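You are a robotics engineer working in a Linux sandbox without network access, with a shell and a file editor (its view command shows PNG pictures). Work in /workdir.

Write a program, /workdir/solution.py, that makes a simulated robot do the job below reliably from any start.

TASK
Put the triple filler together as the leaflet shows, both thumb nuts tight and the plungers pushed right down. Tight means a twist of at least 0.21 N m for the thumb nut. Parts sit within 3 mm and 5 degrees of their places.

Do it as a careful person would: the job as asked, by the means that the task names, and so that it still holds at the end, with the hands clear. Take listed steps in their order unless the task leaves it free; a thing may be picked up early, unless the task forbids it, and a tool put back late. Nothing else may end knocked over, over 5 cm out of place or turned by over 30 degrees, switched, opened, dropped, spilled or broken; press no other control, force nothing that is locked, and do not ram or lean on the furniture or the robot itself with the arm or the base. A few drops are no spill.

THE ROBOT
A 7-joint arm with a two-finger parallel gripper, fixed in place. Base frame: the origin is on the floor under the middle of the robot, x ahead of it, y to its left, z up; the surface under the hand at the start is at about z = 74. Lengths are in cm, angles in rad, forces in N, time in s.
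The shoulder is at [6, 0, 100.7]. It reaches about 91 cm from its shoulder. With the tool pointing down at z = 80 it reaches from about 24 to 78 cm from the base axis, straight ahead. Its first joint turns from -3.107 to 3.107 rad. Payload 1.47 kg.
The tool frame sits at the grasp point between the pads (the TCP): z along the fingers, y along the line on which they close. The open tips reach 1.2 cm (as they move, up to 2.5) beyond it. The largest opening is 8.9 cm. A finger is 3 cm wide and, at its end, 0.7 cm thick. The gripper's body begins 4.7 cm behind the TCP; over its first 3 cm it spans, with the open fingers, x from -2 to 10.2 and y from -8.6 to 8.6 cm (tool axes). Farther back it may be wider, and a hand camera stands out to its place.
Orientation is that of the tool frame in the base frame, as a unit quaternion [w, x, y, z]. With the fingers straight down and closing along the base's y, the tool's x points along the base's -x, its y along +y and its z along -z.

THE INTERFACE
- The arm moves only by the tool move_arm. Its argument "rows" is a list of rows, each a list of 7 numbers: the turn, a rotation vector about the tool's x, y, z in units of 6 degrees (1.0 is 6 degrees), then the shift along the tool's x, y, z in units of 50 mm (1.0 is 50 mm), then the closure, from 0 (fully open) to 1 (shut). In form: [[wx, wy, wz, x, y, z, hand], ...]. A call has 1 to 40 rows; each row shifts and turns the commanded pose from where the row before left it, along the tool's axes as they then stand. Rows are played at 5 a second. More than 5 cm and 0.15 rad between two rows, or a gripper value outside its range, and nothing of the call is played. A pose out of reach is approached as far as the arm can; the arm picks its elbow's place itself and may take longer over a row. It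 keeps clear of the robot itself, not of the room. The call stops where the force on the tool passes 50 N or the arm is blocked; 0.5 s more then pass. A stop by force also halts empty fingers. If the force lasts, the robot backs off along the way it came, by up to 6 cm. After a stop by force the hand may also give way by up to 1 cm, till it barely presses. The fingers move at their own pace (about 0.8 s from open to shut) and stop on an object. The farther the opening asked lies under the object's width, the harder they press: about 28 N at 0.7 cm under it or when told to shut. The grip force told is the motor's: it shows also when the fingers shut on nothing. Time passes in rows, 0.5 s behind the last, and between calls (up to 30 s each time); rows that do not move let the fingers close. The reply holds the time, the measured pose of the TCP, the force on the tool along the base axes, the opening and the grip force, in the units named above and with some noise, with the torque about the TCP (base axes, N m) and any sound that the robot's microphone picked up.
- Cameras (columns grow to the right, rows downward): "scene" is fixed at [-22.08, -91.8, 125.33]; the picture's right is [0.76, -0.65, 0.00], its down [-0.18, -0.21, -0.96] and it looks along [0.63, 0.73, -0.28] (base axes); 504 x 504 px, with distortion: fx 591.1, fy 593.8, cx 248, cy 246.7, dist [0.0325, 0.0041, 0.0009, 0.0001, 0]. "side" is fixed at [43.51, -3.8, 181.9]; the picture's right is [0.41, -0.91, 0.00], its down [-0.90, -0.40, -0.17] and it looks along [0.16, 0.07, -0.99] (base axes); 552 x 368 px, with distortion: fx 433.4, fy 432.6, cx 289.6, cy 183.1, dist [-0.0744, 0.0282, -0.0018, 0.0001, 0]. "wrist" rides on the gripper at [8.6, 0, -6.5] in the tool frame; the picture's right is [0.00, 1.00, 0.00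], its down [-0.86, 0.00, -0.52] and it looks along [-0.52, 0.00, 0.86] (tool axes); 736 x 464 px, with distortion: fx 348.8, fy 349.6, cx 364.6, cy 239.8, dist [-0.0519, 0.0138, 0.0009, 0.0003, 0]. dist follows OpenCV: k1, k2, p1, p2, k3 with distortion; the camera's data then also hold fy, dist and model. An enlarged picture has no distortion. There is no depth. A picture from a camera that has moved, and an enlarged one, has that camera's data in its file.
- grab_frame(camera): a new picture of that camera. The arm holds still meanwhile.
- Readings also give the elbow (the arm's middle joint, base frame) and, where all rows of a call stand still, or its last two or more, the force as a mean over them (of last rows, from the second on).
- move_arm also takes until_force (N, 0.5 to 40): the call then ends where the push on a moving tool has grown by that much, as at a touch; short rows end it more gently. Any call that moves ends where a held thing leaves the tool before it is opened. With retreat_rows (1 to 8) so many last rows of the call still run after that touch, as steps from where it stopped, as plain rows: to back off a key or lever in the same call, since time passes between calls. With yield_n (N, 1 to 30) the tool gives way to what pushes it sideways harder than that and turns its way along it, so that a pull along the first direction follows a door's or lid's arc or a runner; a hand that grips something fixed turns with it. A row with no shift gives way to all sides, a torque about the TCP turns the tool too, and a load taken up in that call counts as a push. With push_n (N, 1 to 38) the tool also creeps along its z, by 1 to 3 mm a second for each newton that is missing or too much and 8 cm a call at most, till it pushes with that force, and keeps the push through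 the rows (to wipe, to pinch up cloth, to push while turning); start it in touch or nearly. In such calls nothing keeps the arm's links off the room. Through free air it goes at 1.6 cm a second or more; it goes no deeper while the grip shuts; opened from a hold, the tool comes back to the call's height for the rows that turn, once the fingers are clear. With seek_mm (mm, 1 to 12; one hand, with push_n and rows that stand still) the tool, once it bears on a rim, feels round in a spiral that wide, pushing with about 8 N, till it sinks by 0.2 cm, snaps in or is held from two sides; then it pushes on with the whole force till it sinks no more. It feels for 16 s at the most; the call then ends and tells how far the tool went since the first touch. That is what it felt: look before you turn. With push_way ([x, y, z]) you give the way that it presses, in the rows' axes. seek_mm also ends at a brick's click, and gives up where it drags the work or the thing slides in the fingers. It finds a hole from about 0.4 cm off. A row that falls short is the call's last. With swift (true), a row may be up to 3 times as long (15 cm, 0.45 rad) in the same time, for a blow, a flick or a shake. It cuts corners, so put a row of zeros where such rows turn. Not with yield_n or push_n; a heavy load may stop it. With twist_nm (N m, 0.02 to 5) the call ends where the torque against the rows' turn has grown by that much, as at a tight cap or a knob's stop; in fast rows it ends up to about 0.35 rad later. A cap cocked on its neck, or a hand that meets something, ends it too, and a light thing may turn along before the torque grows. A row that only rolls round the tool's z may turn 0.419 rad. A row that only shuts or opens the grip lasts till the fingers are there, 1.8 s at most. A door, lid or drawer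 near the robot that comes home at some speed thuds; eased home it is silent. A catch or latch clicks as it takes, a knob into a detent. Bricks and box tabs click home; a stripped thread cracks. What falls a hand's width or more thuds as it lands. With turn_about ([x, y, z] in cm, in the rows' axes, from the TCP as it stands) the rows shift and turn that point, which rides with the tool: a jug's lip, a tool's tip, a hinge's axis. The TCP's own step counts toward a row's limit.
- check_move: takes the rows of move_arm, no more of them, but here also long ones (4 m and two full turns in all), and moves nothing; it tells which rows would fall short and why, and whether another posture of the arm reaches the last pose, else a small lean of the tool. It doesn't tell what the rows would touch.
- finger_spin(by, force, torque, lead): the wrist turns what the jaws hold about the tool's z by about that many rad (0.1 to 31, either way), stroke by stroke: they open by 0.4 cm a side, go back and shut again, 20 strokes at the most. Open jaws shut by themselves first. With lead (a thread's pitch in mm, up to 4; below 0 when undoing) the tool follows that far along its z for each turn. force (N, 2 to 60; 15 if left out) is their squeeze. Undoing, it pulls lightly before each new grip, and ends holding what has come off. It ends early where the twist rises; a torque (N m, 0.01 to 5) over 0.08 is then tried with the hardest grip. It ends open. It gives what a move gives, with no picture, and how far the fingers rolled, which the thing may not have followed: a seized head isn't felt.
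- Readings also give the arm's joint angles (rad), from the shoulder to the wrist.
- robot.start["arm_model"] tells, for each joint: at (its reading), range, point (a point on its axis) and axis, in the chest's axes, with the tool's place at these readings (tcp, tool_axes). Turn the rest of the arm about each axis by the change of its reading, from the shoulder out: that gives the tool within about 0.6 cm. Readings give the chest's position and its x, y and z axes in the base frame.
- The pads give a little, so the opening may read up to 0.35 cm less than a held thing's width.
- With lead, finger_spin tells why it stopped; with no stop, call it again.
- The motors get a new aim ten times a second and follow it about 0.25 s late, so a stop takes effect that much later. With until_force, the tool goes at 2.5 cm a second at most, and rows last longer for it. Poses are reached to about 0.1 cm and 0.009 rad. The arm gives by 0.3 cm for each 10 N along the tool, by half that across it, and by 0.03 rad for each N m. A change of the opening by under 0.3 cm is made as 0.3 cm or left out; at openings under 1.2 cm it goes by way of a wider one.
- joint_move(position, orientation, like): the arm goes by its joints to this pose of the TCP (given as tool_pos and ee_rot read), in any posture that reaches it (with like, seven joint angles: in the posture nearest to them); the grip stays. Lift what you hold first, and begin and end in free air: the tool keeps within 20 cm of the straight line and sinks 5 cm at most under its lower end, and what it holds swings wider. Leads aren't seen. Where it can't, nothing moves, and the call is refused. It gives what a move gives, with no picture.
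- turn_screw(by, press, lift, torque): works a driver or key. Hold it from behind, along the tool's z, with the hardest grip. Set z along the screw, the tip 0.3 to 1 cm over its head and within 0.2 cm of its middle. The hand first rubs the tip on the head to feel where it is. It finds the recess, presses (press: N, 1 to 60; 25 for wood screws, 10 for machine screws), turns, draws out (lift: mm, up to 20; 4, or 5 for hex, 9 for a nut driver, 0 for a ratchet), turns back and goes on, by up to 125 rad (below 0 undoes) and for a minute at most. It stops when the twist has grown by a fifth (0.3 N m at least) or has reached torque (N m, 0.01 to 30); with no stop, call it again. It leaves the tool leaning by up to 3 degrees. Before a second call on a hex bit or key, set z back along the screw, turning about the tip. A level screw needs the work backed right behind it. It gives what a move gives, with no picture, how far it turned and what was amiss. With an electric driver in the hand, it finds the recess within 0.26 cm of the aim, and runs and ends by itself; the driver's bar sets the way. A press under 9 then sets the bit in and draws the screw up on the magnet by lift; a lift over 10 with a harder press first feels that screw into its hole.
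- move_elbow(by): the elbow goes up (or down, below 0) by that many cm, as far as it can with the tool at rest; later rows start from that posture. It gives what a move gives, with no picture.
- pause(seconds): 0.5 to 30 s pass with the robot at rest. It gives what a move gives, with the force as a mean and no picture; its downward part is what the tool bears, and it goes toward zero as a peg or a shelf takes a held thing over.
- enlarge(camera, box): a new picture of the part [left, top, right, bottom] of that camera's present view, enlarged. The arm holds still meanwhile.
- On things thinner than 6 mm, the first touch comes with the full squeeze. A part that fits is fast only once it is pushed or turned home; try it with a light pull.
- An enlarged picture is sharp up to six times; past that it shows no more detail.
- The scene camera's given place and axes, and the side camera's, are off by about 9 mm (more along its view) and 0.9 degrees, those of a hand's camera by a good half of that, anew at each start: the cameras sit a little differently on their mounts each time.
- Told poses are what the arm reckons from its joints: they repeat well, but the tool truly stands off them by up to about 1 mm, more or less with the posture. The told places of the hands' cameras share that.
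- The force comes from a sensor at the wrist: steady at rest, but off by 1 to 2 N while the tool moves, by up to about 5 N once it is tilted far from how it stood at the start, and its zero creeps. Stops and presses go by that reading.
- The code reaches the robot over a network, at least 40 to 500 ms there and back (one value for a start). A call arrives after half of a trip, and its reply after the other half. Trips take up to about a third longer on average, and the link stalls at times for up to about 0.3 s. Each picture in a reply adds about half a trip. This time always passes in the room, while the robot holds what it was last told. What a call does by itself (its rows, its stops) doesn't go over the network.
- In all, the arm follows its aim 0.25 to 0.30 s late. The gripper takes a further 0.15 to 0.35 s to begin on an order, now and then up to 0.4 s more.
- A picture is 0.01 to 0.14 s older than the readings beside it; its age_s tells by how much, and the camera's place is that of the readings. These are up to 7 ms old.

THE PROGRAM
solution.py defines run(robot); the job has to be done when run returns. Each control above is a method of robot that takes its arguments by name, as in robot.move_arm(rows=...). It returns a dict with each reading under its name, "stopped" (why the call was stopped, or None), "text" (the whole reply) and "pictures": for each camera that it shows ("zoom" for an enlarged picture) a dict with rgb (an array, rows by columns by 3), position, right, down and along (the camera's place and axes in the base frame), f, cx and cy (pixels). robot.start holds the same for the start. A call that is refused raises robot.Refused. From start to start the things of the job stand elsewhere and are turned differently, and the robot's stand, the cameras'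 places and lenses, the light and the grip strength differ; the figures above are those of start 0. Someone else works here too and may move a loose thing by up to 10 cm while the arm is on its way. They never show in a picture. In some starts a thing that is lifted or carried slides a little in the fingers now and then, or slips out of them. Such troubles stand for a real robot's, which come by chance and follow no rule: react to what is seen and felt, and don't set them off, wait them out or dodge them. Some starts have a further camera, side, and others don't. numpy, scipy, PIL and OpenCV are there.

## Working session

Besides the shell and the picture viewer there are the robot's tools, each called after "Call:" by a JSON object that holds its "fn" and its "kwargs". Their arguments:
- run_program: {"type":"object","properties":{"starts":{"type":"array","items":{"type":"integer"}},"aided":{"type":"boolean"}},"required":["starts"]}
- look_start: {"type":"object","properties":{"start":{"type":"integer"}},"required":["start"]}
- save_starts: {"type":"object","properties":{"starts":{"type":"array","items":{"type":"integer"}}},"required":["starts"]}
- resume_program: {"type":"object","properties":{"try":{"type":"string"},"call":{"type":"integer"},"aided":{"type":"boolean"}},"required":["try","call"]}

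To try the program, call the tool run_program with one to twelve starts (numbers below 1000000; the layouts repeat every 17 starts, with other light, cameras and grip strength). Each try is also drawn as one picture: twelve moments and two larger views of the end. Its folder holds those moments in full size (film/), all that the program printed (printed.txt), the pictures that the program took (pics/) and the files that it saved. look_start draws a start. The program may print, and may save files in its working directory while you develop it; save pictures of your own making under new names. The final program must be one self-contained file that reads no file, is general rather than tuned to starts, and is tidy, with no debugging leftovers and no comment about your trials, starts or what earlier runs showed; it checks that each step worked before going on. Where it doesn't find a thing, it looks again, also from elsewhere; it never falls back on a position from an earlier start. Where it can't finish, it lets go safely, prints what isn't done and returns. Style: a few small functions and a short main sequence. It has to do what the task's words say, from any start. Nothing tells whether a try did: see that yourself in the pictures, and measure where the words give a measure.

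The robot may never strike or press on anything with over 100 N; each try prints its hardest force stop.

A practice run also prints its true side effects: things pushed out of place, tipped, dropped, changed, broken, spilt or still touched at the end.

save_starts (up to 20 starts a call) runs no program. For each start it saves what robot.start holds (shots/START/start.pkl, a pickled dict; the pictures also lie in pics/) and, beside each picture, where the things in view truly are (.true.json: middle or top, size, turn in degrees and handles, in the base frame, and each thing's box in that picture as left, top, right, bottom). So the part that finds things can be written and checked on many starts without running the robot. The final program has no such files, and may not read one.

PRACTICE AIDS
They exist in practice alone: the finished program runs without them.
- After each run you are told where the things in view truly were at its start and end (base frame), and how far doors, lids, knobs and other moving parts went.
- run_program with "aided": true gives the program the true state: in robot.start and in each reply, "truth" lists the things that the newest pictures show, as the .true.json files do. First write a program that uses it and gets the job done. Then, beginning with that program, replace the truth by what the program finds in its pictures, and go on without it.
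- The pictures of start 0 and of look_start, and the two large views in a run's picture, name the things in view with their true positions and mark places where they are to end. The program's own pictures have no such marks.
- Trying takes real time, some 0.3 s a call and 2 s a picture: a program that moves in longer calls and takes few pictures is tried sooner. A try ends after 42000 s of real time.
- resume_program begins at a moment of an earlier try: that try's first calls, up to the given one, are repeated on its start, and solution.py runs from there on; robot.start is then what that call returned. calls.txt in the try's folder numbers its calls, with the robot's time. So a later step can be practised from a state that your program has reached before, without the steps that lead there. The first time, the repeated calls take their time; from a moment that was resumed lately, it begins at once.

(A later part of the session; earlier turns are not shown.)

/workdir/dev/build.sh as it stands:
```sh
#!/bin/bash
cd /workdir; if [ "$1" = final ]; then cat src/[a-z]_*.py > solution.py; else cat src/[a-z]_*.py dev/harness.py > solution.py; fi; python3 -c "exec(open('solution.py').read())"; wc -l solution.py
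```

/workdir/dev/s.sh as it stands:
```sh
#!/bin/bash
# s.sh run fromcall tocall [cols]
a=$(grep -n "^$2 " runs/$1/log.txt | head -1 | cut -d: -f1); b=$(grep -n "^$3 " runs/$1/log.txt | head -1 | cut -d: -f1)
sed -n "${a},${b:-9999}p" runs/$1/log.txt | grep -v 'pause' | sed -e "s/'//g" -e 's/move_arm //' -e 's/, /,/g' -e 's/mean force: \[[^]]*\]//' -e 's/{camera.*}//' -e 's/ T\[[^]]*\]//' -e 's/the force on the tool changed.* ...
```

Call:
{"fn": "run_program", "kwargs": {"starts": [51], "aided": true}}

```text
start 51: the program ran to its end; ended at 315 s after 143 calls; force stops 0; side effects: none; picture: runs/032_start51/film.png
truly, at the start (base frame, cm): filler stand middle [51.6, 6.0, 81.1], turned -87.0 degrees; filler nozzle middle [65.9, -0.4, 76.0], turned 108.0 degrees; filler barrel middle [55.5, -12.1, 77.0], turned -31.0 degrees; filler plunger middle [55.5, 37.6, 78.2], turned -165.0 degrees; filler nozzle middle [78.1, 21.9, 76.0], turned -96.0 degrees; filler barrel middle [62.4, -7.9, 77.0], turned 117.0 degrees; filler plunger middle [53.1, 23.6, 78.2], turned -132.0 degrees; filler nozzle middle [66.3, 12.4, 76.0], turned 133.0 degrees; filler barrel middle [71.7, -11.6, 77.0], turned -2.0 degrees; filler plunger middle [69.2, 23.4, 78.8], turned -94.0 degrees; clamp plate middle [71.1, -27.3, 75.9], turned -89.0 degrees; thumb nut middle [77.5, 12.6, 74.7], turned 142.0 degrees; thumb nut middle [78.1, 5.2, 74.7], turned -44.0 degrees; filler rack middle [66.2, 29.7, 75.7], turned -94.0 degrees
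truly, at the end (base frame, cm): filler stand middle [51.6, 6.0, 81.1], turned -88.0 degrees; filler nozzle middle [65.9, -0.4, 76.0], turned 108.0 degrees; filler barrel middle [55.5, -12.1, 77.0], turned -31.0 degrees; filler plunger middle [55.5, 37.6, 78.2], turned -165.0 degrees; filler nozzle middle [78.1, 21.9, 76.0], turned -96.0 degrees; filler barrel middle [62.4, -7.9, 77.0], turned 117.0 degrees; filler plunger middle [53.1, 23.6, 78.2], turned -132.0 degrees; filler nozzle middle [66.3, 12.4, 76.0], turned 133.0 degrees; filler barrel middle [71.7, -11.6, 77.0], turned -2.0 degrees; filler plunger middle [45.3, 45.1, 75.3], turned -90.0 degrees; clamp plate middle [71.1, -27.3, 75.9], turned -89.0 degrees; thumb nut middle [51.0, 10.6, 76.0], turned -43.0 degrees; thumb nut middle [56.1, -27.0, 74.7], turned -77.0 degrees; plate rest middle [71.1, -27.3, 74.8], turned -89.0 degrees
faces [78.  5. 75.] nutdrop [77. 13. 75.] topple [69. 23. 79.] plungerdrop [53. 24. 78.]
EXP <function _exp.<locals>.a at 0x7f20c6a4b1a0> TypeError('Value after * must be an iterable, not NoneType')
                ~~~~~^^^^
  File "solution.py", line 1627, in <lambda>
    _trace(Scene,'take_stock',lambda s,*a:'; '.join('%s %d,%d,%.1f l%d q%.2f'%(t.kind.name[-4:],*t.middle[:2].round(),t.foot,t.lean,_Q[id(t)]) for t in s.loose)+' LACKS '+','.join(k.name for k in NAMES.values() if s.lacks(k)))
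                                          ~~~~~~~~~^^^^^^^^^^^^^^^^^^^^^^^^^^^^^^^^^^^^^^^^^^^^^^^^^^^^^^^^^^^^^^^^^^^^^^^^^^^^^^^^^^^^^^^^^^^^^^^^^^^^^^^^^^^^^
  File "solution.py", line 1627, in <genexpr>
    _trace(Scene,'take_stock',lambda s,*a:'; '.join('%s %d,%d,%.1f l%d q%.2f'%(t.kind.name[-4:],*t.middle[:2].round(),t.foot,t.lean,_Q[id(t)]) for t in s.loose)+' LACKS '+','.join(k.name for k in NAMES.values() if s.lacks(k)))
                                                                                                                                    ~~^^^^^^^
KeyError: 139778712370448

cpu 49 s, 60 pics, 283 MB
```

```bash
cd /workdir && sed -i 's/_Q\[id(t)\]/_Q.get(id(t),-1)/' dev/harness.py && (dev/s.sh 027_start37 471 540 150; echo; dev/s.sh 027_start37 690 810 150) | grep -v "^# take_stock\|enlarge\|check_seat.*None\|find_stand\|look_again" | cut -c1-140
```

```text
471 {10,uf6.0} t1045.9 p[54.87,13.41,77.29] F[-0.6,0.2,0.1] w2.69 g0.0 
472 {1} t1047.4 p[54.87,13.41,77.3] F[0.0,0.3,0.4] w1.48 g27.7 
# >>> set_down  
475 {14,uf6.0} t1056.0 p[48.74,21.89,78.58] F[-0.1,0.0,-0.5] w1.48 g28.4 
476 {6,uf3} t1057.8 p[48.75,21.91,77.26] F[-0.4,0.5,0.8] w1.48 g27.9 stopped in row 6: touch
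477 {1} t1059.2 p[48.75,21.91,77.26] F[-0.4,0.5,0.4] w2.63 g0.1 
478 {7} t1061.3 p[48.76,21.91,81.31] F[-0.1,0.4,0.2] w2.63 g0.2 
# >>> pick  mb nut[49.96,21.01,75.36] l89.9 h-124.4 hold(c1.4 l30) [49.0,19.6,77.0,49.5,-33.9,31.1]
479 {1} t1067.9 p[48.77,21.91,81.29] F[-0.1,0.3,0.3] w4.17 g0.0 
480 {15} t1071.7 p[48.77,21.85,101.06] F[-0.2,0.3,0.1] w4.17 g0.1 
484 {15,uf6.0} t1087.6 p[48.96,19.53,80.51] F[0.4,-0.6,0.7] w4.17 g0.0 
487 {1} t1090.1 p[49.06,19.61,80.52] F[0.5,-0.7,0.5] w4.17 g0.1 
488 {9,uf6.0} t1092.7 p[49.07,19.59,77.01] F[-0.3,-0.2,0.6] w4.17 g0.1 
489 {1} t1094.6 p[49.06,19.58,77.0] F[-0.3,-0.2,0.7] w2.55 g27.9 
# >>> insert  seat(mb nut 9.85)
492 {18} t1100.5 p[49.03,19.54,100.96] F[0.6,-0.2,-0.2] w2.55 g27.9 
496 {8,uf6.0} t1110.2 p[63.47,14.15,91.74] F[-0.5,0.4,-0.2] w2.55 g27.8 
# as_held mb nut[63.42,12.52,90.05] l0.3 h-13.0 [63.5,14.2,91.7,-30.0,1.0,74.1]  -> 1.29 mb nut[63.45,12.54,89.84] l3.3 h-87.3 fits 0.93 0.8
501 {1,uf6.0} t1114.6 p[63.46,14.23,91.87] F[-0.3,0.4,-0.5] w2.55 g27.9 
502 {6,uf5} t1116.7 p[63.46,14.33,89.83] F[-0.6,0.7,0.8] w2.6 g27.4 stopped in row 6: touch
503 {1} t1118.2 p[63.48,14.29,89.84] F[-0.5,0.3,-0.1] w4.2 g0.0 
504 {7} t1120.4 p[63.49,14.32,93.85] F[-0.4,0.2,0.2] w4.2 g0.0 
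# check_seat  seat(mb nut 9.85)  ->  13.277724733781653 foot 13.28 off 0.07 lean 0.3 fits 1.25
# >>> screw  seat(mb nut -9.85) 30
507 {1} t1123.5 p[63.5,14.3,93.81] F[-0.4,0.3,0.1] w3.92 g0.0 
508 {6} t1125.5 p[63.48,14.31,101.02] F[-0.5,0.5,-0.4] w3.92 g0.1 
510 {7,uf6.0} t1131.9 p[62.78,-7.14,92.84] F[-0.9,0.3,0.3] w3.92 g0.2 
513 {1,uf6.0} t1134.6 p[62.69,-7.04,92.86] F[-0.4,0.0,-0.3] w3.92 g0.1 
514 {9,uf6.0} t1137.1 p[62.69,-7.06,89.65] F[-0.4,0.5,0.4] w3.92 g0.0 
515 {1} t1138.0 p[62.68,-7.06,89.65] F[-0.4,0.6,0.3] w3.92 g0.0 
516 finger_spin {by: 15.5,force: 15,torque: 0.33,lead: 1.25} t1192.0 p[62.76,-7.01,89.27] F[-0.7,-0.3,0.1] w3.89 g0.1  | fingers rolled: 15.
517 {1} t1193.0 p[62.75,-7.01,89.69] F[-0.3,0.2,0.4] w3.89 g0.1 
518 finger_spin {by: 14.5,force: 15,torque: 0.33,lead: 1.25} t1256.8 p[62.72,-7.02,89.49] F[-0.2,0.4,0.1] w3.92 g0.1  | fingers rolled: 14.5
519 {7} t1259.0 p[62.67,-6.98,93.43] F[-0.3,0.5,0.1] w3.92 g0.1 
# screw  seat(mb nut -9.85) 30 -> 30.00 False 
# >>> screw  seat(mb nut 9.85) 70
520 {1} t1259.9 p[62.68,-6.98,93.43] F[-0.4,0.5,0.0] w3.92 g0.0 
521 {7} t1262.3 p[62.67,-7.01,101.01] F[0.1,0.3,0.7] w3.92 g0.1 
523 {7,uf6.0} t1269.2 p[63.48,12.56,92.94] F[-0.2,0.4,0.1] w3.92 g0.1 
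526 {1,uf6.0} t1271.8 p[63.48,12.56,92.97] F[-0.3,0.3,0.2] w3.92 g0.0 
527 {9,uf6.0} t1274.3 p[63.45,12.55,89.64] F[-0.3,0.1,0.1] w3.92 g0.0 
528 {1} t1275.3 p[63.46,12.55,89.66] F[-0.3,0.2,0.3] w3.92 g0.1 
529 finger_spin {by: 15.5,force: 15,torque: 0.33,lead: 1.25} t1328.7 p[63.39,12.57,89.42] F[0.0,0.6,0.2] w4.12 g0.0  | fingers rolled: 15.49
530 {1} t1329.6 p[63.37,12.55,89.62] F[-0.1,0.4,0.2] w4.12 g0.0 
531 finger_spin {by: 15.5,force: 15,torque: 0.33,lead: 1.25} t1392.2 p[63.45,12.57,89.23] F[-0.5,0.5,0.1] w4.09 g0.0  | fingers rolled: 15.4
532 {1} t1393.2 p[63.45,12.58,89.67] F[-0.3,0.2,0.1] w4.09 g0.1 
533 finger_spin {by: 15.5,force: 15,torque: 0.33,lead: 1.25} t1449.1 p[63.44,12.61,89.4] F[-0.4,0.4,0.3] w3.92 g0.0  | fingers rolled: 10.38
534 {7} t1451.2 p[63.4,12.6,93.41] F[-0.2,0.5,0.3] w3.92 g0.0 
# screw  seat(mb nut 9.85) 70 -> 41.38 True 
# >>> screw  seat(mb nut -9.85) 70
535 {1} t1452.2 p[63.4,12.6,93.37] F[-0.2,0.4,0.3] w3.92 g0.2 
536 {7} t1454.4 p[63.4,12.67,101.06] F[-0.1,0.6,0.0] w3.92 g0.1 
538 {7,uf6.0} t1460.9 p[62.66,-7.08,92.16] F[-0.3,0.4,0.2] w3.92 g0.0 

690 {9,uf6.0} t1835.6 p[63.78,4.2,96.43] F[-0.5,1.2,-0.3] w2.55 g28.0 
691 {1} t1836.5 p[63.78,4.2,96.41] F[-0.5,1.1,-0.3] w2.55 g27.8 
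692 {1} t1837.5 p[63.78,4.19,96.27] F[-0.1,1.1,-0.3] w2.55 g28.3 
# as_held lunger[62.99,2.8,91.86] l0.2 h-176.4 [63.8,4.2,96.3,-25.8,15.5,53.7]  -> 1.22 lunger[62.99,2.8,91.86] l0.2 h-176.4 fits 1.12 1.20 
697 {1,uf6.0} t1841.7 p[63.9,4.17,96.32] F[-0.1,0.8,-0.1] w2.55 g27.9 
698 {17,uf5} t1845.9 p[63.94,4.14,89.68] F[-0.3,1.0,2.0] w2.55 g28.1 
699 {1} t1847.2 p[63.96,4.18,89.6] F[0.0,0.8,-0.3] w4.17 g0.0 
700 {7} t1849.4 p[63.91,4.14,93.61] F[-0.3,1.0,0.0] w4.17 g0.0 
# check_seat  seat(lunger 0)  ->  7.1 foot 7.09 off 0.18 lean 0.2 fits 0.87
703 {6} t1852.9 p[63.93,4.19,100.92] F[-0.1,0.4,-0.1] w4.17 g0.0 
# check_seat  seat(lunger 0)  ->  7.1 foot 6.99 off 0.04 lean 0.2 fits 0.96
# check_seat  seat(lunger -5)  ->  7.1 foot 7.03 off 0.03 lean 0.5 fits 1.04
722 {1} t1895.6 p[49.26,-25.92,109.64] F[0.3,0.4,0.3] w4.17 g0.1 
# check_seat  seat(lunger 0)  ->  7.1 foot 7.23 off 0.13 lean 0.1 fits 0.64
# check_seat  seat(lunger -5)  ->  7.1 foot 7.56 off 0.30 lean 0.2 fits 0.58
# >>> pick  lunger[67.29,16.01,77.0] l60.7 h170.8 hold(c2.6 l70 rough) [65.2,16.2,80.3,-30.4,9.8,-121.5]
741 {1} t1940.8 p[42.11,34.04,111.0] F[0.1,0.4,0.3] w5.43 g0.0 
742 {1} t1941.7 p[42.12,34.03,111.0] F[0.1,0.3,0.4] w5.43 g0.0 
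744 {13,uf6.0} t1952.3 p[65.16,16.16,83.99] F[-0.2,0.9,0.1] w5.43 g0.1 
747 {1} t1954.8 p[65.21,16.29,84.04] F[-0.7,0.9,-0.1] w5.43 g0.1 
748 {10,uf6.0} t1957.6 p[65.21,16.27,80.26] F[-0.6,1.0,0.0] w5.43 g0.2 
749 {1} t1959.4 p[65.49,16.27,80.36] F[4.4,1.9,-0.1] w1.4 g28.3  | stopped in row 1: the held thing left the tool; the commanded pose is now
# >>> set_down  
752 {40,uf6.0} t1982.8 p[46.78,33.26,81.46] F[0.0,0.9,-0.4] w1.4 g28.0 
753 {1} t1983.8 p[46.68,33.3,81.53] F[0.0,1.0,-0.5] w1.4 g27.8 
754 {1} t1984.7 p[46.71,33.3,81.62] F[0.1,0.8,-0.4] w1.4 g28.2 
755 {6,uf3} t1986.7 p[46.77,33.27,79.41] F[0.4,0.7,-0.3] w1.4 g27.6 
756 {1} t1988.2 p[46.77,33.28,79.4] F[0.4,0.7,0.3] w5.52 g0.1 
757 {7} t1990.3 p[46.74,33.26,83.37] F[0.3,0.3,-0.1] w5.52 g0.0 
# >>> pick  lunger[47.07,32.95,77.1] l61.0 h-140.9 hold(c0.0 l50) [44.5,30.9,80.2,6.9,-8.5,0.4]
758 {1} t1993.2 p[46.75,33.26,83.35] F[0.4,0.6,-0.1] w4.12 g0.0 
759 {13} t1996.6 p[46.77,33.3,101.02] F[0.4,0.6,0.6] w4.12 g0.1 
761 {13,uf6.0} t2007.7 p[44.51,30.85,83.96] F[-0.1,0.7,0.4] w4.12 g0.1 
# !!! pick the plunger is not where it was 
764 {13} t2012.6 p[44.52,30.88,101.09] F[-0.2,0.3,0.9] w4.12 g0.1 
# check_seat  seat(lunger 0)  ->  7.1 foot 7.01 off 0.03 lean 0.6 fits 0.98
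# check_seat  seat(lunger -5)  ->  7.1 foot 7.04 off 0.03 lean 0.4 fits 1.01
# >>> pick  lunger[48.28,36.35,75.35] l90.0 h-134.0 hold(c1.4 l30) [45.2,33.1,77.0,43.1,-41.7,5.7]
783 {1} t2050.3 p[49.22,-25.94,109.65] F[0.6,0.4,0.4] w4.12 g0.1 
784 {1} t2051.2 p[49.22,-25.94,109.65] F[0.6,0.3,0.4] w4.12 g0.0 
787 {15,uf6.0} t2066.0 p[45.06,33.11,80.5] F[0.6,-0.3,0.8] w4.12 g0.0 
790 {1} t2068.6 p[45.19,33.12,80.48] F[0.5,-0.5,1.0] w4.12 g0.1 
791 {9,uf6.0} t2071.1 p[45.13,33.15,76.93] F[0.5,-0.4,0.9] w4.12 g0.0 
792 {1} t2072.5 p[45.13,33.15,76.94] F[0.4,-0.3,1.0] w2.55 g27.7 
# >>> insert  seat(lunger 5)
795 {18} t2078.3 p[45.19,33.15,101.04] F[0.2,0.1,0.2] w2.55 g27.8 
796 {24} t2084.3 p[63.35,9.28,100.96] F[-0.5,0.2,-0.4] w2.55 g28.1 
797 {5,uf6.0} t2087.1 p[63.39,9.31,96.41] F[-0.3,1.3,-0.3] w2.55 g27.8 
# as_held lunger[62.7,7.86,91.94] l0.0 h5.8 [63.4,9.3,96.4,-26.4,14.3,51.1]  -> 1.25 lunger[62.7,7.86,91.94] l0.0 h5.8 fits 1.11 1.10 0.88 1
802 {1,uf6.0} t2094.4 p[63.39,9.31,96.39] F[0.0,1.1,-0.1] w2.55 g27.7 
803 {17,uf5} t2098.5 p[63.49,9.23,89.78] F[-0.7,1.3,1.0] w2.55 g28.3 
804 {1} t2099.9 p[63.5,9.22,89.68] F[-0.2,1.1,0.1] w4.17 g0.1 
805 {7} t2102.0 p[63.55,9.2,93.67] F[-0.1,1.0,0.2] w4.17 g0.1 
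# check_seat  seat(lunger 5)  ->  7.1 foot 7.11 off 0.22 lean 0.4 fits 0.85
808 {1} t2105.1 p[63.54,9.19,93.66] F[0.1,1.0,0.0] w0.0 g22.0 
809 {6} t2107.1 p[63.51,9.21,101.02] F[0.0,1.4,0.0] w0.0 g21.9 
```

```bash
cd /workdir && dev/build.sh && echo "DROPS=0.3" >> solution.py
```

```text
1633 solution.py
```

Call:
{"fn": "run_program", "kwargs": {"starts": [46,48,52,53,54,55,57,58,59,60], "aided": true}}

```text
start 46: the program ran to its end; ended at 1927 s after 729 calls; force stops 0; side effects: none; picture: runs/033_start46/film.png
truly, at the start (base frame, cm): filler stand middle [63.5, -5.0, 81.1], turned -90.0 degrees; filler nozzle middle [52.3, 30.5, 76.0], turned -166.0 degrees; filler barrel middle [45.6, -33.1, 77.0], turned -110.0 degrees; filler plunger middle [44.5, 25.5, 78.2], turned -119.0 degrees; filler nozzle middle [52.5, 3.2, 76.0], turned -113.0 degrees; filler barrel middle [52.6, -42.1, 77.0], turned -175.0 degrees; filler plunger middle [44.0, 10.5, 78.2], turned -138.0 degrees; filler nozzle middle [79.4, 15.2, 76.0], turned -92.0 degrees; filler barrel middle [80.0, -13.3, 77.0], turned 27.0 degrees; filler plunger middle [54.2, 14.0, 78.2], turned -174.0 degrees; clamp plate middle [71.2, -30.9, 75.9], turned -89.0 degrees; thumb nut middle [76.3, -3.9, 74.7], turned 124.0 degrees; thumb nut middle [73.7, -15.1, 74.7], turned 59.0 degrees; filler rack middle [66.5, 22.0, 75.7], turned -90.0 degrees
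truly, at the end (base frame, cm): filler stand middle [63.5, -5.0, 81.1], turned -90.0 degrees; filler nozzle middle [63.5, 0.0, 79.0], turned -121.0 degrees; filler barrel middle [63.6, -5.0, 82.9], turned -131.0 degrees; filler plunger middle [63.6, -5.0, 85.3], turned 131.0 degrees; filler nozzle middle [63.5, -10.0, 79.0], turned -165.0 degrees; filler barrel middle [63.5, 0.0, 82.9], turned 174.0 degrees; filler plunger middle [63.5, -10.0, 85.3], turned -152.0 degrees; filler nozzle middle [63.5, -5.0, 79.0], turned -101.0 degrees; filler barrel middle [63.6, -10.0, 82.9], turned -11.0 degrees; filler plunger middle [59.6, -1.3, 79.5], turned 175.0 degrees; clamp plate middle [63.4, -5.0, 86.2], turned -90.0 degrees; thumb nut middle [63.5, -14.8, 87.2], turned 165.0 degrees; thumb nut middle [63.5, 4.8, 87.2], turned -127.0 degrees; filler rack middle [66.5, 22.0, 75.7], turned -90.0 degrees; leaflet middle [94.0, -4.1, 87.3], turned -91.0 degrees; plate rest middle [71.2, -30.9, 74.8], turned -89.0 degrees
Setback: injected drop
Setback: injected drop
Setback: the plunger is not where it was
Setback: the plunger is not where it was
Setback: the plunger is not where it was
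Setback: the plunger is not where it was
Setback: no plunger was found that the hand can take
Setback: the plunger is not where it was
Setback: the plunger is not where it was
Setback: the plunger is not where it was
Setback: the plunger is not where it was
Setback: no plunger was found that the hand can take
Setback: the plunger is not where it was
Setback: the plunger is not where it was
Setback: the plunger is not where it was
Setback: the plunger is not where it was
Not done: pushing the plungers in
cpu 343 s, 273 pics, 301 MB

start 48: the program ran to its end; ended at 1779 s after 594 calls; force stops 0; side effects: none; picture: runs/033_start48/film.png
truly, at the start (base frame, cm): filler stand middle [54.5, -6.7, 81.1], turned -145.0 degrees; filler nozzle middle [85.9, 21.8, 76.0], turned -108.0 degrees; filler barrel middle [83.6, -38.1, 77.0], turned -146.0 degrees; filler plunger middle [68.7, 30.9, 78.2], turned 92.0 degrees; filler nozzle middle [46.0, 26.6, 76.0], turned 41.0 degrees; filler barrel middle [51.5, -44.0, 77.0], turned -63.0 degrees; filler plunger middle [70.0, 23.1, 78.8], turned 150.0 degrees; filler nozzle middle [44.6, 11.5, 76.0], turned 0.0 degrees; filler barrel middle [58.4, -49.8, 77.0], turned -30.0 degrees; filler plunger middle [73.0, 2.3, 78.2], turned 89.0 degrees; clamp plate middle [72.5, -35.5, 75.9], turned -92.0 degrees; thumb nut middle [72.9, -6.4, 74.7], turned -68.0 degrees; thumb nut middle [72.2, -19.9, 74.7], turned -118.0 degrees; plate rest middle [72.5, -35.5, 74.8], turned -92.0 degrees
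truly, at the end (base frame, cm): filler stand middle [54.5, -6.7, 81.1], turned -145.0 degrees; filler nozzle middle [58.6, -3.9, 79.0], turned -89.0 degrees; filler barrel middle [54.6, -6.7, 82.9], turned -47.0 degrees; filler plunger middle [58.6, -3.8, 85.3], turned 80.0 degrees; filler nozzle middle [54.6, -6.7, 79.0], turned 35.0 degrees; filler barrel middle [50.5, -9.6, 82.9], turned -32.0 degrees; filler plunger middle [54.6, -6.7, 85.3], turned 159.0 degrees; filler nozzle middle [50.5, -9.6, 79.0], turned -3.0 degrees; filler barrel middle [58.6, -3.9, 82.9], turned 51.0 degrees; filler plunger middle [50.5, -9.5, 85.3], turned 102.0 degrees; clamp plate middle [54.5, -6.6, 86.2], turned 35.0 degrees; thumb nut middle [46.5, -12.3, 87.3], turned 32.0 degrees; thumb nut middle [62.5, -1.1, 87.2], turned 71.0 degrees; filler rack middle [66.5, 17.0, 75.7], turned -90.0 degrees
Setback: injected drop
Setback: the barrel is not where it was
Setback: injected drop
Setback: injected drop
Setback: injected drop
The filler is assembled.
cpu 139 s, 168 pics, 313 MB

start 52: the program ran to its end; ended at 1482 s after 521 calls; force stops 0; side effects: none; picture: runs/033_start52/film.png
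truly, at the start (base frame, cm): filler stand middle [54.3, 5.8, 81.1], turned -103.0 degrees; filler nozzle middle [79.4, 43.7, 76.0], turned -98.0 degrees; filler barrel middle [76.3, -2.6, 77.0], turned 65.0 degrees; filler plunger middle [51.4, 39.0, 78.2], turned -135.0 degrees; filler nozzle middle [78.6, 34.7, 76.0], turned -128.0 degrees; filler barrel middle [57.3, -28.7, 77.0], turned -31.0 degrees; filler plunger middle [50.6, 27.2, 78.2], turned -12.0 degrees; filler nozzle middle [65.3, 48.6, 76.0], turned 128.0 degrees; filler barrel middle [55.5, -21.0, 77.0], turned 170.0 degrees; filler plunger middle [70.0, 26.0, 78.8], turned -90.0 degrees; clamp plate middle [71.1, -19.3, 75.9], turned -92.0 degrees; thumb nut middle [66.6, -3.6, 74.7], turned -99.0 degrees; thumb nut middle [66.0, 8.0, 74.7], turned 116.0 degrees
truly, at the end (base frame, cm): filler stand middle [54.3, 5.8, 81.1], turned -103.0 degrees; filler nozzle middle [55.4, 10.7, 79.0], turned -96.0 degrees; filler barrel middle [53.3, 1.0, 82.9], turned 144.0 degrees; filler plunger middle [55.4, 10.7, 85.3], turned -119.0 degrees; filler nozzle middle [53.2, 1.0, 79.0], turned 169.0 degrees; filler barrel middle [55.5, 10.7, 82.9], turned 39.0 degrees; filler plunger middle [53.3, 1.1, 85.3], turned -66.0 degrees; filler nozzle middle [54.3, 5.9, 79.0], turned 67.0 degrees; filler barrel middle [54.4, 5.9, 82.9], turned -110.0 degrees; filler plunger middle [54.3, 5.9, 85.3], turned -71.0 degrees; clamp plate middle [54.2, 5.9, 86.2], turned 77.0 degrees; thumb nut middle [56.5, 15.4, 87.2], turned 46.0 degrees; thumb nut middle [52.1, -3.7, 87.3], turned -163.0 degrees; plate rest middle [71.1, -19.3, 74.8], turned -92.0 degrees
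Setback: injected drop
Setback: injected drop
Setback: injected drop
The filler is assembled.
cpu 57 s, 140 pics, 294 MB

start 53: the program ran to its end; ended at 1326 s after 667 calls; force stops 0; side effects: none; picture: runs/033_start53/film.png
truly, at the start (base frame, cm): filler stand middle [64.5, 3.8, 81.1], turned -90.0 degrees; filler nozzle middle [81.5, 39.2, 76.0], turned 4.0 degrees; filler barrel middle [76.9, -8.0, 77.0], turned 138.0 degrees; filler plunger middle [61.1, 44.4, 78.2], turned 119.0 degrees; filler nozzle middle [49.3, 5.4, 76.0], turned 29.0 degrees; filler barrel middle [54.3, -1.5, 77.0], turned -38.0 degrees; filler plunger middle [58.3, 30.7, 78.8], turned -88.0 degrees; filler nozzle middle [48.5, 13.0, 76.0], turned -130.0 degrees; filler barrel middle [44.3, -16.0, 77.0], turned 46.0 degrees; filler plunger middle [58.5, 24.7, 78.8], turned -88.0 degrees; clamp plate middle [69.6, -23.6, 75.9], turned -97.0 degrees; thumb nut middle [72.8, 18.9, 74.7], turned -95.0 degrees; thumb nut middle [74.0, 6.3, 74.7], turned 163.0 degrees; filler rack middle [54.8, 30.6, 75.7], turned -88.0 degrees
truly, at the end (base frame, cm): filler stand middle [64.5, 3.8, 81.1], turned -90.0 degrees; filler nozzle middle [64.5, 8.8, 79.0], turned -43.0 degrees; filler barrel middle [64.6, 3.8, 82.9], turned -135.0 degrees; filler plunger middle [61.1, 44.4, 78.2], turned 119.0 degrees; filler nozzle middle [64.5, 3.8, 79.0], turned -14.0 degrees; filler barrel middle [64.6, -1.1, 82.9], turned 4.0 degrees; filler plunger middle [58.3, 30.7, 78.8], turned -88.0 degrees; filler nozzle middle [64.5, -1.1, 79.0], turned -120.0 degrees; filler barrel middle [64.5, 8.8, 82.9], turned 137.0 degrees; filler plunger middle [58.5, 24.7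, 78.8], turned -88.0 degrees; clamp plate middle [71.8, 2.0, 75.0], turned 90.0 degrees; thumb nut middle [72.8, 18.9, 74.7], turned -95.0 degrees; thumb nut middle [76.6, 6.2, 74.7], turned 114.0 degrees; plate rest middle [69.6, -23.6, 74.8], turned -97.0 degrees
Setback: injected drop
Setback: injected drop
Setback: injected drop
Setback: injected drop
Setback: injected drop
Setback: injected drop
Setback: injected drop
Setback: stopped in row 3: the held thing left the tool
Setback: there is no room to put the clamp plate down
Setback: no clamp plate was found that the hand can take
Setback: no clamp plate was found that the hand can take
Setback: no clamp plate was found that the hand can take
Setback: no clamp plate was found that the hand can take
Setback: no clamp plate was found that the hand can take
Setback: no clamp plate was found that the hand can take
Setback: no clamp plate was found that the hand can take
Setback: no clamp plate was found that the hand can take
Setback: no clamp plate was found that the hand can take
Setback: no clamp plate was found that the hand can take
Setback: no clamp plate was found that the hand can take
Setback: no clamp plate was found that the hand can take
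Setback: no clamp plate was found that the hand can take
Not done: laying the clamp plate on, screwing the thumb nuts tight, pushing the plungers in
cpu 646 s, 302 pics, 314 MB

start 54: the program ran to its end; ended at 1816 s after 695 calls; force stops 0; side effects: none; picture: runs/033_start54/film.png
truly, at the start (base frame, cm): filler stand middle [63.1, 2.8, 81.1], turned -92.0 degrees; filler nozzle middle [48.7, 19.2, 76.0], turned 42.0 degrees; filler barrel middle [46.1, 3.1, 77.0], turned 83.0 degrees; filler plunger middle [52.0, 33.1, 78.2], turned 41.0 degrees; filler nozzle middle [76.0, 13.8, 76.0], turned -122.0 degrees; filler barrel middle [51.6, -3.4, 77.0], turned 38.0 degrees; filler plunger middle [68.7, 26.1, 78.8], turned -88.0 degrees; filler nozzle middle [52.1, 7.6, 76.0], turned -112.0 degrees; filler barrel middle [48.6, -32.4, 77.0], turned -123.0 degrees; filler plunger middle [68.9, 20.1, 78.8], turned -88.0 degrees; clamp plate middle [64.9, -24.8, 75.9], turned -80.0 degrees; thumb nut middle [77.2, -3.5, 74.7], turned -106.0 degrees; thumb nut middle [79.9, 5.3, 74.7], turned 3.0 degrees; filler rack middle [65.2, 26.0, 75.7], turned -88.0 degrees
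truly, at the end (base frame, cm): filler stand middle [63.0, 2.9, 81.1], turned -91.0 degrees; filler nozzle middle [63.2, 7.8, 79.0], turned 63.0 degrees; filler barrel middle [63.0, 2.8, 82.9], turned 135.0 degrees; filler plunger middle [63.2, 7.9, 85.3], turned 92.0 degrees; filler nozzle middle [63.0, 2.8, 79.0], turned -150.0 degrees; filler barrel middle [63.0, -2.1, 82.9], turned -26.0 degrees; filler plunger middle [63.0, 2.9, 85.3], turned 20.0 degrees; filler nozzle middle [63.0, -2.1, 79.0], turned -176.0 degrees; filler barrel middle [63.2, 7.9, 82.9], turned -32.0 degrees; filler plunger middle [63.0, -2.1, 85.3], turned -141.0 degrees; clamp plate middle [63.0, 2.9, 86.2], turned 89.0 degrees; thumb nut middle [62.8, -6.9, 87.3], turned 28.0 degrees; thumb nut middle [63.3, 12.7, 87.2], turned -164.0 degrees; plate rest middle [64.9, -24.8, 74.8], turned -80.0 degrees
Setback: injected drop
Setback: injected drop
Setback: stopped in row 12: the held thing left the tool
Setback: injected drop
Setback: injected drop
Setback: injected drop
Setback: injected drop
Setback: injected drop
The filler is assembled.
cpu 116 s, 212 pics, 300 MB

start 55: the program ran to its end; ended at 2040 s after 660 calls; force stops 0; side effects: none; picture: runs/033_start55/film.png
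truly, at the start (base frame, cm): filler stand middle [54.6, 8.9, 81.1], turned 4.0 degrees; filler nozzle middle [77.9, 30.0, 76.0], turned -86.0 degrees; filler barrel middle [45.3, -6.1, 77.0], turned 89.0 degrees; filler plunger middle [49.2, 31.3, 78.2], turned -77.0 degrees; filler nozzle middle [73.3, 8.8, 76.0], turned 74.0 degrees; filler barrel middle [52.9, -9.7, 77.0], turned -42.0 degrees; filler plunger middle [46.7, 20.7, 78.2], turned 33.0 degrees; filler nozzle middle [71.5, 16.4, 76.0], turned 154.0 degrees; filler barrel middle [61.1, -5.7, 77.0], turned 126.0 degrees; filler plunger middle [70.0, 26.0, 78.8], turned -90.0 degrees; clamp plate middle [71.9, -25.3, 75.9], turned -91.0 degrees; thumb nut middle [74.2, 3.0, 74.7], turned -106.0 degrees; thumb nut middle [68.7, -3.1, 74.7], turned -17.0 degrees; filler rack middle [66.5, 32.0, 75.7], turned -90.0 degrees
truly, at the end (base frame, cm): filler stand middle [54.6, 8.9, 81.1], turned 4.0 degrees; filler nozzle middle [59.6, 9.3, 79.0], turned -29.0 degrees; filler barrel middle [54.6, 8.9, 82.9], turned 108.0 degrees; filler plunger middle [59.6, 9.4, 85.3], turned -103.0 degrees; filler nozzle middle [54.6, 8.9, 79.0], turned 87.0 degrees; filler barrel middle [59.6, 9.3, 82.9], turned -25.0 degrees; filler plunger middle [49.5, 8.5, 85.3], turned 16.0 degrees; filler nozzle middle [49.5, 8.5, 79.0], turned 151.0 degrees; filler barrel middle [49.5, 8.5, 82.9], turned 131.0 degrees; filler plunger middle [54.6, 8.9, 85.3], turned -104.0 degrees; clamp plate middle [54.6, 9.0, 86.2], turned 4.0 degrees; thumb nut middle [64.3, 9.6, 87.2], turned 78.0 degrees; thumb nut middle [44.8, 8.1, 87.2], turned -15.0 degrees; plate rest middle [71.9, -25.3, 74.8], turned -91.0 degrees
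Setback: injected drop
Setback: injected drop
Setback: no nozzle was found that the hand can take
Setback: injected drop
Setback: injected drop
Setback: injected drop
Setback: injected drop
The filler is assembled.
cpu 248 s, 198 pics, 307 MB

start 57: the program ran to its end; ended at 2548 s after 914 calls; force stops 0; side effects: none; picture: runs/033_start57/film.png
truly, at the start (base frame, cm): filler stand middle [63.8, -0.2, 81.1], turned -88.0 degrees; filler nozzle middle [52.2, 35.4, 76.0], turned -97.0 degrees; filler barrel middle [51.2, -7.5, 77.0], turned 148.0 degrees; filler plunger middle [59.3, 40.8, 78.2], turned -119.0 degrees; filler nozzle middle [81.8, 25.8, 76.0], turned -116.0 degrees; filler barrel middle [51.4, -27.0, 77.0], turned 39.0 degrees; filler plunger middle [67.8, 29.6, 78.8], turned -108.0 degrees; filler nozzle middle [50.6, 18.3, 76.0], turned -72.0 degrees; filler barrel middle [73.9, -10.8, 77.0], turned 139.0 degrees; filler plunger middle [58.9, 16.2, 78.2], turned 106.0 degrees; clamp plate middle [68.5, -28.1, 75.9], turned -79.0 degrees; thumb nut middle [76.4, 8.3, 74.7], turned 31.0 degrees; thumb nut middle [74.8, 2.3, 74.7], turned 136.0 degrees; plate rest middle [68.5, -28.1, 74.8], turned -79.0 degrees
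truly, at the end (base frame, cm): filler stand middle [63.8, -0.2, 81.1], turned -88.0 degrees; filler nozzle middle [63.6, 4.7, 79.0], turned -161.0 degrees; filler barrel middle [64.0, -5.2, 82.9], turned 96.0 degrees; filler plunger middle [63.6, 4.7, 85.3], turned -105.0 degrees; filler nozzle middle [63.8, -0.2, 79.0], turned 76.0 degrees; filler barrel middle [63.6, 4.7, 82.9], turned 130.0 degrees; filler plunger middle [63.8, -0.2, 85.3], turned 162.0 degrees; filler nozzle middle [64.0, -5.3, 79.0], turned -160.0 degrees; filler barrel middle [63.9, -0.2, 82.9], turned 4.0 degrees; filler plunger middle [63.9, -5.2, 85.3], turned 103.0 degrees; clamp plate middle [63.7, -0.2, 86.2], turned -88.0 degrees; thumb nut middle [63.4, 9.6, 87.2], turned -142.0 degrees; thumb nut middle [64.1, -10.0, 87.3], turned 41.0 degrees; plate rest middle [68.5, -28.1, 74.8], turned -79.0 degrees
Setback: injected drop
Setback: stopped in row 3: the held thing left the tool
Setback: injected drop
Setback: injected drop
Setback: the nozzle is not where it was
Setback: injected drop
Setback: stopped in row 9: the held thing left the tool
Setback: injected drop
Setback: injected drop
Setback: the thumb nut is not where it was
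Setback: injected drop
Setback: injected drop
The filler is assembled.
cpu 240 s, 275 pics, 299 MB

start 58: the program ran to its end; ended at 2349 s after 1031 calls; force stops 0; side effects: none; picture: runs/033_start58/film.png
truly, at the start (base frame, cm): filler stand middle [51.2, -5.3, 81.1], turned 12.0 degrees; filler nozzle middle [78.0, 11.7, 76.0], turned -69.0 degrees; filler barrel middle [55.2, -22.6, 77.0], turned 73.0 degrees; filler plunger middle [51.0, 36.2, 78.2], turned 27.0 degrees; filler nozzle middle [77.8, 2.4, 76.0], turned -151.0 degrees; filler barrel middle [79.0, -14.0, 77.0], turned -156.0 degrees; filler plunger middle [52.1, 20.3, 78.2], turned 78.0 degrees; filler nozzle middle [49.0, 7.8, 76.0], turned 42.0 degrees; filler barrel middle [48.7, -29.9, 77.0], turned 168.0 degrees; filler plunger middle [60.1, 14.3, 78.2], turned -105.0 degrees; clamp plate middle [66.7, -27.2, 75.9], turned -107.0 degrees; thumb nut middle [68.5, 1.5, 74.7], turned 169.0 degrees; thumb nut middle [74.8, -5.5, 74.7], turned 159.0 degrees; plate rest middle [66.7, -27.2, 74.8], turned -107.0 degrees
truly, at the end (base frame, cm): filler stand middle [51.2, -5.2, 81.1], turned 12.0 degrees; filler nozzle middle [56.1, -4.1, 79.0], turned -79.0 degrees; filler barrel middle [56.2, -4.1, 82.9], turned 81.0 degrees; filler plunger middle [56.1, -4.2, 85.3], turned 77.0 degrees; filler nozzle middle [51.2, -5.2, 79.0], turned -155.0 degrees; filler barrel middle [51.2, -5.2, 82.9], turned -153.0 degrees; filler plunger middle [46.4, -6.3, 85.3], turned -109.0 degrees; filler nozzle middle [46.3, -6.4, 79.0], turned 47.0 degrees; filler barrel middle [46.3, -6.4, 82.9], turned 133.0 degrees; filler plunger middle [51.2, -5.2, 85.3], turned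 141.0 degrees; clamp plate middle [51.3, -5.2, 86.2], turned 12.0 degrees; thumb nut middle [41.6, -7.3, 87.3], turned -130.0 degrees; thumb nut middle [60.8, -3.1, 87.2], turned -49.0 degrees; filler rack middle [66.5, 27.0, 75.7], turned -90.0 degrees
Setback: injected drop
Setback: injected drop
Setback: injected drop
Setback: injected drop
Setback: the hand touched something on its way
Setback: stopped in row 23: the held thing left the tool
Setback: injected drop
Setback: injected drop
Setback: stopped in row 15: the held thing left the tool
Setback: injected drop
Setback: injected drop
Setback: injected drop
Setback: injected drop
Setback: injected drop
Setback: injected drop
Setback: injected drop
Setback: injected drop
The filler is assembled.
cpu 330 s, 338 pics, 312 MB

start 59: the program ran to its end; ended at 2038 s after 864 calls; force stops 0; side effects: tf plunger1 on the floor; tf plunger0 was dropped, not set down; tf plunger1 was dropped, not set down; picture: runs/033_start59/film.png
truly, at the start (base frame, cm): filler stand middle [54.2, -9.3, 81.1], turned 85.0 degrees; filler nozzle middle [64.7, 0.3, 76.0], turned -102.0 degrees; filler barrel middle [55.4, -29.0, 77.0], turned 139.0 degrees; filler plunger middle [52.5, 11.7, 78.2], turned 94.0 degrees; filler nozzle middle [73.5, -9.7, 76.0], turned 105.0 degrees; filler barrel middle [81.7, -41.1, 77.0], turned 177.0 degrees; filler plunger middle [72.8, 18.0, 78.8], turned -90.0 degrees; filler nozzle middle [80.3, 10.2, 76.0], turned 175.0 degrees; filler barrel middle [51.8, -43.0, 77.0], turned -170.0 degrees; filler plunger middle [70.8, 4.8, 78.2], turned -144.0 degrees; clamp plate middle [70.5, -37.5, 75.9], turned -84.0 degrees; thumb nut middle [71.9, -1.1, 74.7],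 turned -73.0 degrees; thumb nut middle [72.5, -18.1, 74.7], turned -40.0 degrees
truly, at the end (base frame, cm): filler stand middle [54.2, -9.3, 81.1], turned 85.0 degrees; filler nozzle middle [53.8, -14.3, 79.0], turned -172.0 degrees; filler barrel middle [53.8, -14.3, 82.9], turned 115.0 degrees; filler plunger middle [53.8, -14.3, 85.3], turned -125.0 degrees; filler nozzle middle [54.3, -9.4, 79.0], turned 31.0 degrees; filler barrel middle [54.7, -4.4, 82.9], turned -66.0 degrees; filler plunger middle [23.6, 20.3, 1.3], turned -176.0 degrees; filler nozzle middle [54.6, -4.4, 79.0], turned 12.0 degrees; filler barrel middle [54.2, -9.4, 82.9], turned 175.0 degrees; filler plunger middle [54.3, -9.3, 85.3], turned 147.0 degrees; clamp plate middle [54.1, -9.3, 86.2], turned -95.0 degrees; thumb nut middle [53.3, -19.1, 87.2], turned -5.0 degrees; thumb nut middle [55.0, 0.5, 87.2], turned 124.0 degrees; filler rack middle [69.3, 18.1, 75.7], turned -90.0 degrees
Setback: the nozzle is not where it was
Setback: injected drop
Setback: injected drop
Setback: stopped in row 7: the held thing left the tool
Setback: injected drop
Setback: injected drop
Setback: injected drop
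Setback: injected drop
Setback: injected drop
Setback: injected drop
Setback: injected drop
Setback: no plunger was found that the hand can take
Setback: no plunger was found that the hand can take
Setback: no plunger was found that the hand can take
Setback: the plunger is not where it was
Setback: no plunger was found that the hand can take
Setback: no plunger was found that the hand can take
Setback: no plunger was found that the hand can take
Setback: no plunger was found that the hand can take
Setback: no plunger was found that the hand can take
Setback: no plunger was found that the hand can take
Not done: pushing the plungers in
cpu 346 s, 327 pics, 302 MB

start 60: the program ran to its end; ended at 1759 s after 738 calls; force stops 0; side effects: none; picture: runs/033_start60/film.png
truly, at the start (base frame, cm): filler stand middle [56.7, -14.7, 81.1], turned -76.0 degrees; filler nozzle middle [50.5, 15.7, 76.0], turned 11.0 degrees; filler barrel middle [78.9, -34.7, 77.0], turned -115.0 degrees; filler plunger middle [65.7, 29.0, 78.2], turned -73.0 degrees; filler nozzle middle [47.7, 29.0, 76.0], turned -95.0 degrees; filler barrel middle [45.1, -32.5, 77.0], turned 0.0 degrees; filler plunger middle [75.1, 13.0, 78.8], turned -114.0 degrees; filler nozzle middle [58.9, 21.8, 76.0], turned -90.0 degrees; filler barrel middle [56.7, -34.2, 77.0], turned 96.0 degrees; filler plunger middle [72.7, 7.5, 78.8], turned -114.0 degrees; clamp plate middle [67.8, -41.5, 75.9], turned -93.0 degrees; thumb nut middle [70.8, -1.7, 74.7], turned 156.0 degrees; thumb nut middle [70.0, -25.9, 74.7], turned 169.0 degrees
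truly, at the end (base frame, cm): filler stand middle [56.8, -14.7, 81.1], turned -76.0 degrees; filler nozzle middle [58.0, -19.5, 79.0], turned 120.0 degrees; filler barrel middle [55.5, -9.9, 82.9], turned 8.0 degrees; filler plunger middle [55.5, -9.9, 85.3], turned -86.0 degrees; filler nozzle middle [55.6, -9.9, 79.0], turned -171.0 degrees; filler barrel middle [56.9, -14.7, 82.9], turned -10.0 degrees; filler plunger middle [56.9, -14.7, 85.3], turned -179.0 degrees; filler nozzle middle [56.9, -14.7, 79.0], turned 150.0 degrees; filler barrel middle [58.0, -19.6, 82.9], turned -89.0 degrees; filler plunger middle [58.0, -19.6, 85.3], turned 39.0 degrees; clamp plate middle [56.7, -14.8, 86.2], turned -76.0 degrees; thumb nut middle [54.4, -5.2, 87.2], turned -67.0 degrees; thumb nut middle [59.1, -24.2, 87.3], turned -123.0 degrees; filler rack middle [71.9, 14.4, 75.7], turned -114.0 degrees
Setback: injected drop
Setback: injected drop
Setback: injected drop
Setback: injected drop
Setback: injected drop
Setback: injected drop
Setback: no plunger was found that the hand can take
Setback: stopped in row 22: the held thing left the tool
Setback: no plunger was found that the hand can take
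Setback: injected drop
Setback: no plunger was found that the hand can take
The filler is assembled.
cpu 207 s, 245 pics, 298 MB
```

```bash
cd /workdir && n=$(grep -n ">>> pick.*lunger" runs/033_start59/log.txt | head -1 | cut -d: -f1); sed -n "$n,\$p" runs/033_start59/log.txt | grep ">>>\|!!!\|injected\|thud" | sed -e 's/ T\[[^]]*\]//' | cut -c1-170 | head -30
```

```text
# >>> pick  lunger[52.53, 11.81, 78.09] l0.1 h-134.6 hold(c0.0 l0) [52.5, 11.8, 83.0, 0.1, -0.1, 5.1]
# >>> insert  seat(lunger -5)
471 move_arm {'rows': 36, 'until_force': 6.0} t1294.5 p[52.98, 3.51, 98.35] F[1.1, -0.1, 0.9] w0.0 g20.8 mean force: [0.98, -0.11, 0.77] | injected drop in row 16
# !!! insert injected drop 
# >>> pick  lunger[53.61, 10.5, 75.35] l90.0 h84.7 hold(c1.4 l30) [54.0, 15.0, 77.0, -59.7, 5.6, -112.6]
# >>> insert  seat(lunger -5)
# >>> pick  lunger[70.85, 4.89, 78.1] l0.2 h-173.6 hold(c0.0 l0) [70.8, 4.9, 83.0, 0.0, -0.2, 3.1]
# >>> insert  seat(lunger 0)
# >>> pick  lunger[72.88, 18.12, 78.7] l0.4 h-165.4 hold(c0.0 l0) [72.9, 18.1, 83.6, 0.1, -0.4, 6.2]
# >>> insert  seat(lunger 5)
550 move_arm {'rows': 40, 'until_force': 6.0} t1474.2 p[60.14, 2.3, 98.33] F[1.6, -0.2, 0.8] w0.0 g20.1 mean force: [1.38, -0.16, 0.68] | injected drop in row 28
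# !!! insert injected drop 
# >>> pick  lunger[54.82, 7.14, 75.35] l90.0 h126.6 hold(c1.4 l30) [52.1, 10.7, 77.0, -48.2, -35.8, -66.5]
# >>> insert  seat(lunger 5)
585 move_arm {'rows': 40, 'until_force': 6.0} t1541.3 p[52.16, 10.08, 95.76] F[0.7, -0.3, 0.5] w0.0 g22.3 mean force: [0.69, -0.34, 0.72] | injected drop in row 9
# !!! insert injected drop 
# >>> pick  lunger[43.8, 19.56, 75.35] l90.0 h-49.6 hold(c1.4 l50) [46.3, 16.6, 77.2, 30.5, 25.9, -72.0]
# >>> set_down  
618 move_arm {'rows': 23, 'until_force': 6.0} t1603.4 p[46.25, 16.63, 87.58] F[1.4, -0.2, 0.9] w0.0 g20.0 mean force: [1.5, -0.25, 0.94] | injected drop in row 5
# !!! set_down injected drop 
# >>> pick  lunger[45.66, 17.65, 75.35] l90.0 h-47.1 hold(c1.4 l60) [48.1, 15.1, 77.3, 22.0, 20.4, 113.2]
# >>> set_down  
# >>> pick  lunger[49.99, 21.03, 78.21] l0.3 h120.6 hold(c0.0 l0) [50.0, 21.1, 83.1, -0.3, -0.2, 0.2]
# >>> insert  seat(lunger 5)
667 move_arm {'rows': 40, 'until_force': 6.0} t1708.2 p[51.74, 11.91, 96.1] F[1.3, -0.1, 0.7] w0.0 g20.6 mean force: [1.29, -0.14, 0.77] | heard: thud | injected drop in 
# !!! insert injected drop 
# >>> pick  lunger[39.6, 59.12, 75.55] l90.0 h0.1 hold(c0.0 l90) [43.0, 59.1, 77.0, 0.0, 0.0, 122.2]
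# !!! look_again the plunger is not where it was fits 0.52 0.27 0.31 0.30
# !!! pick the plunger is not where it was 
```

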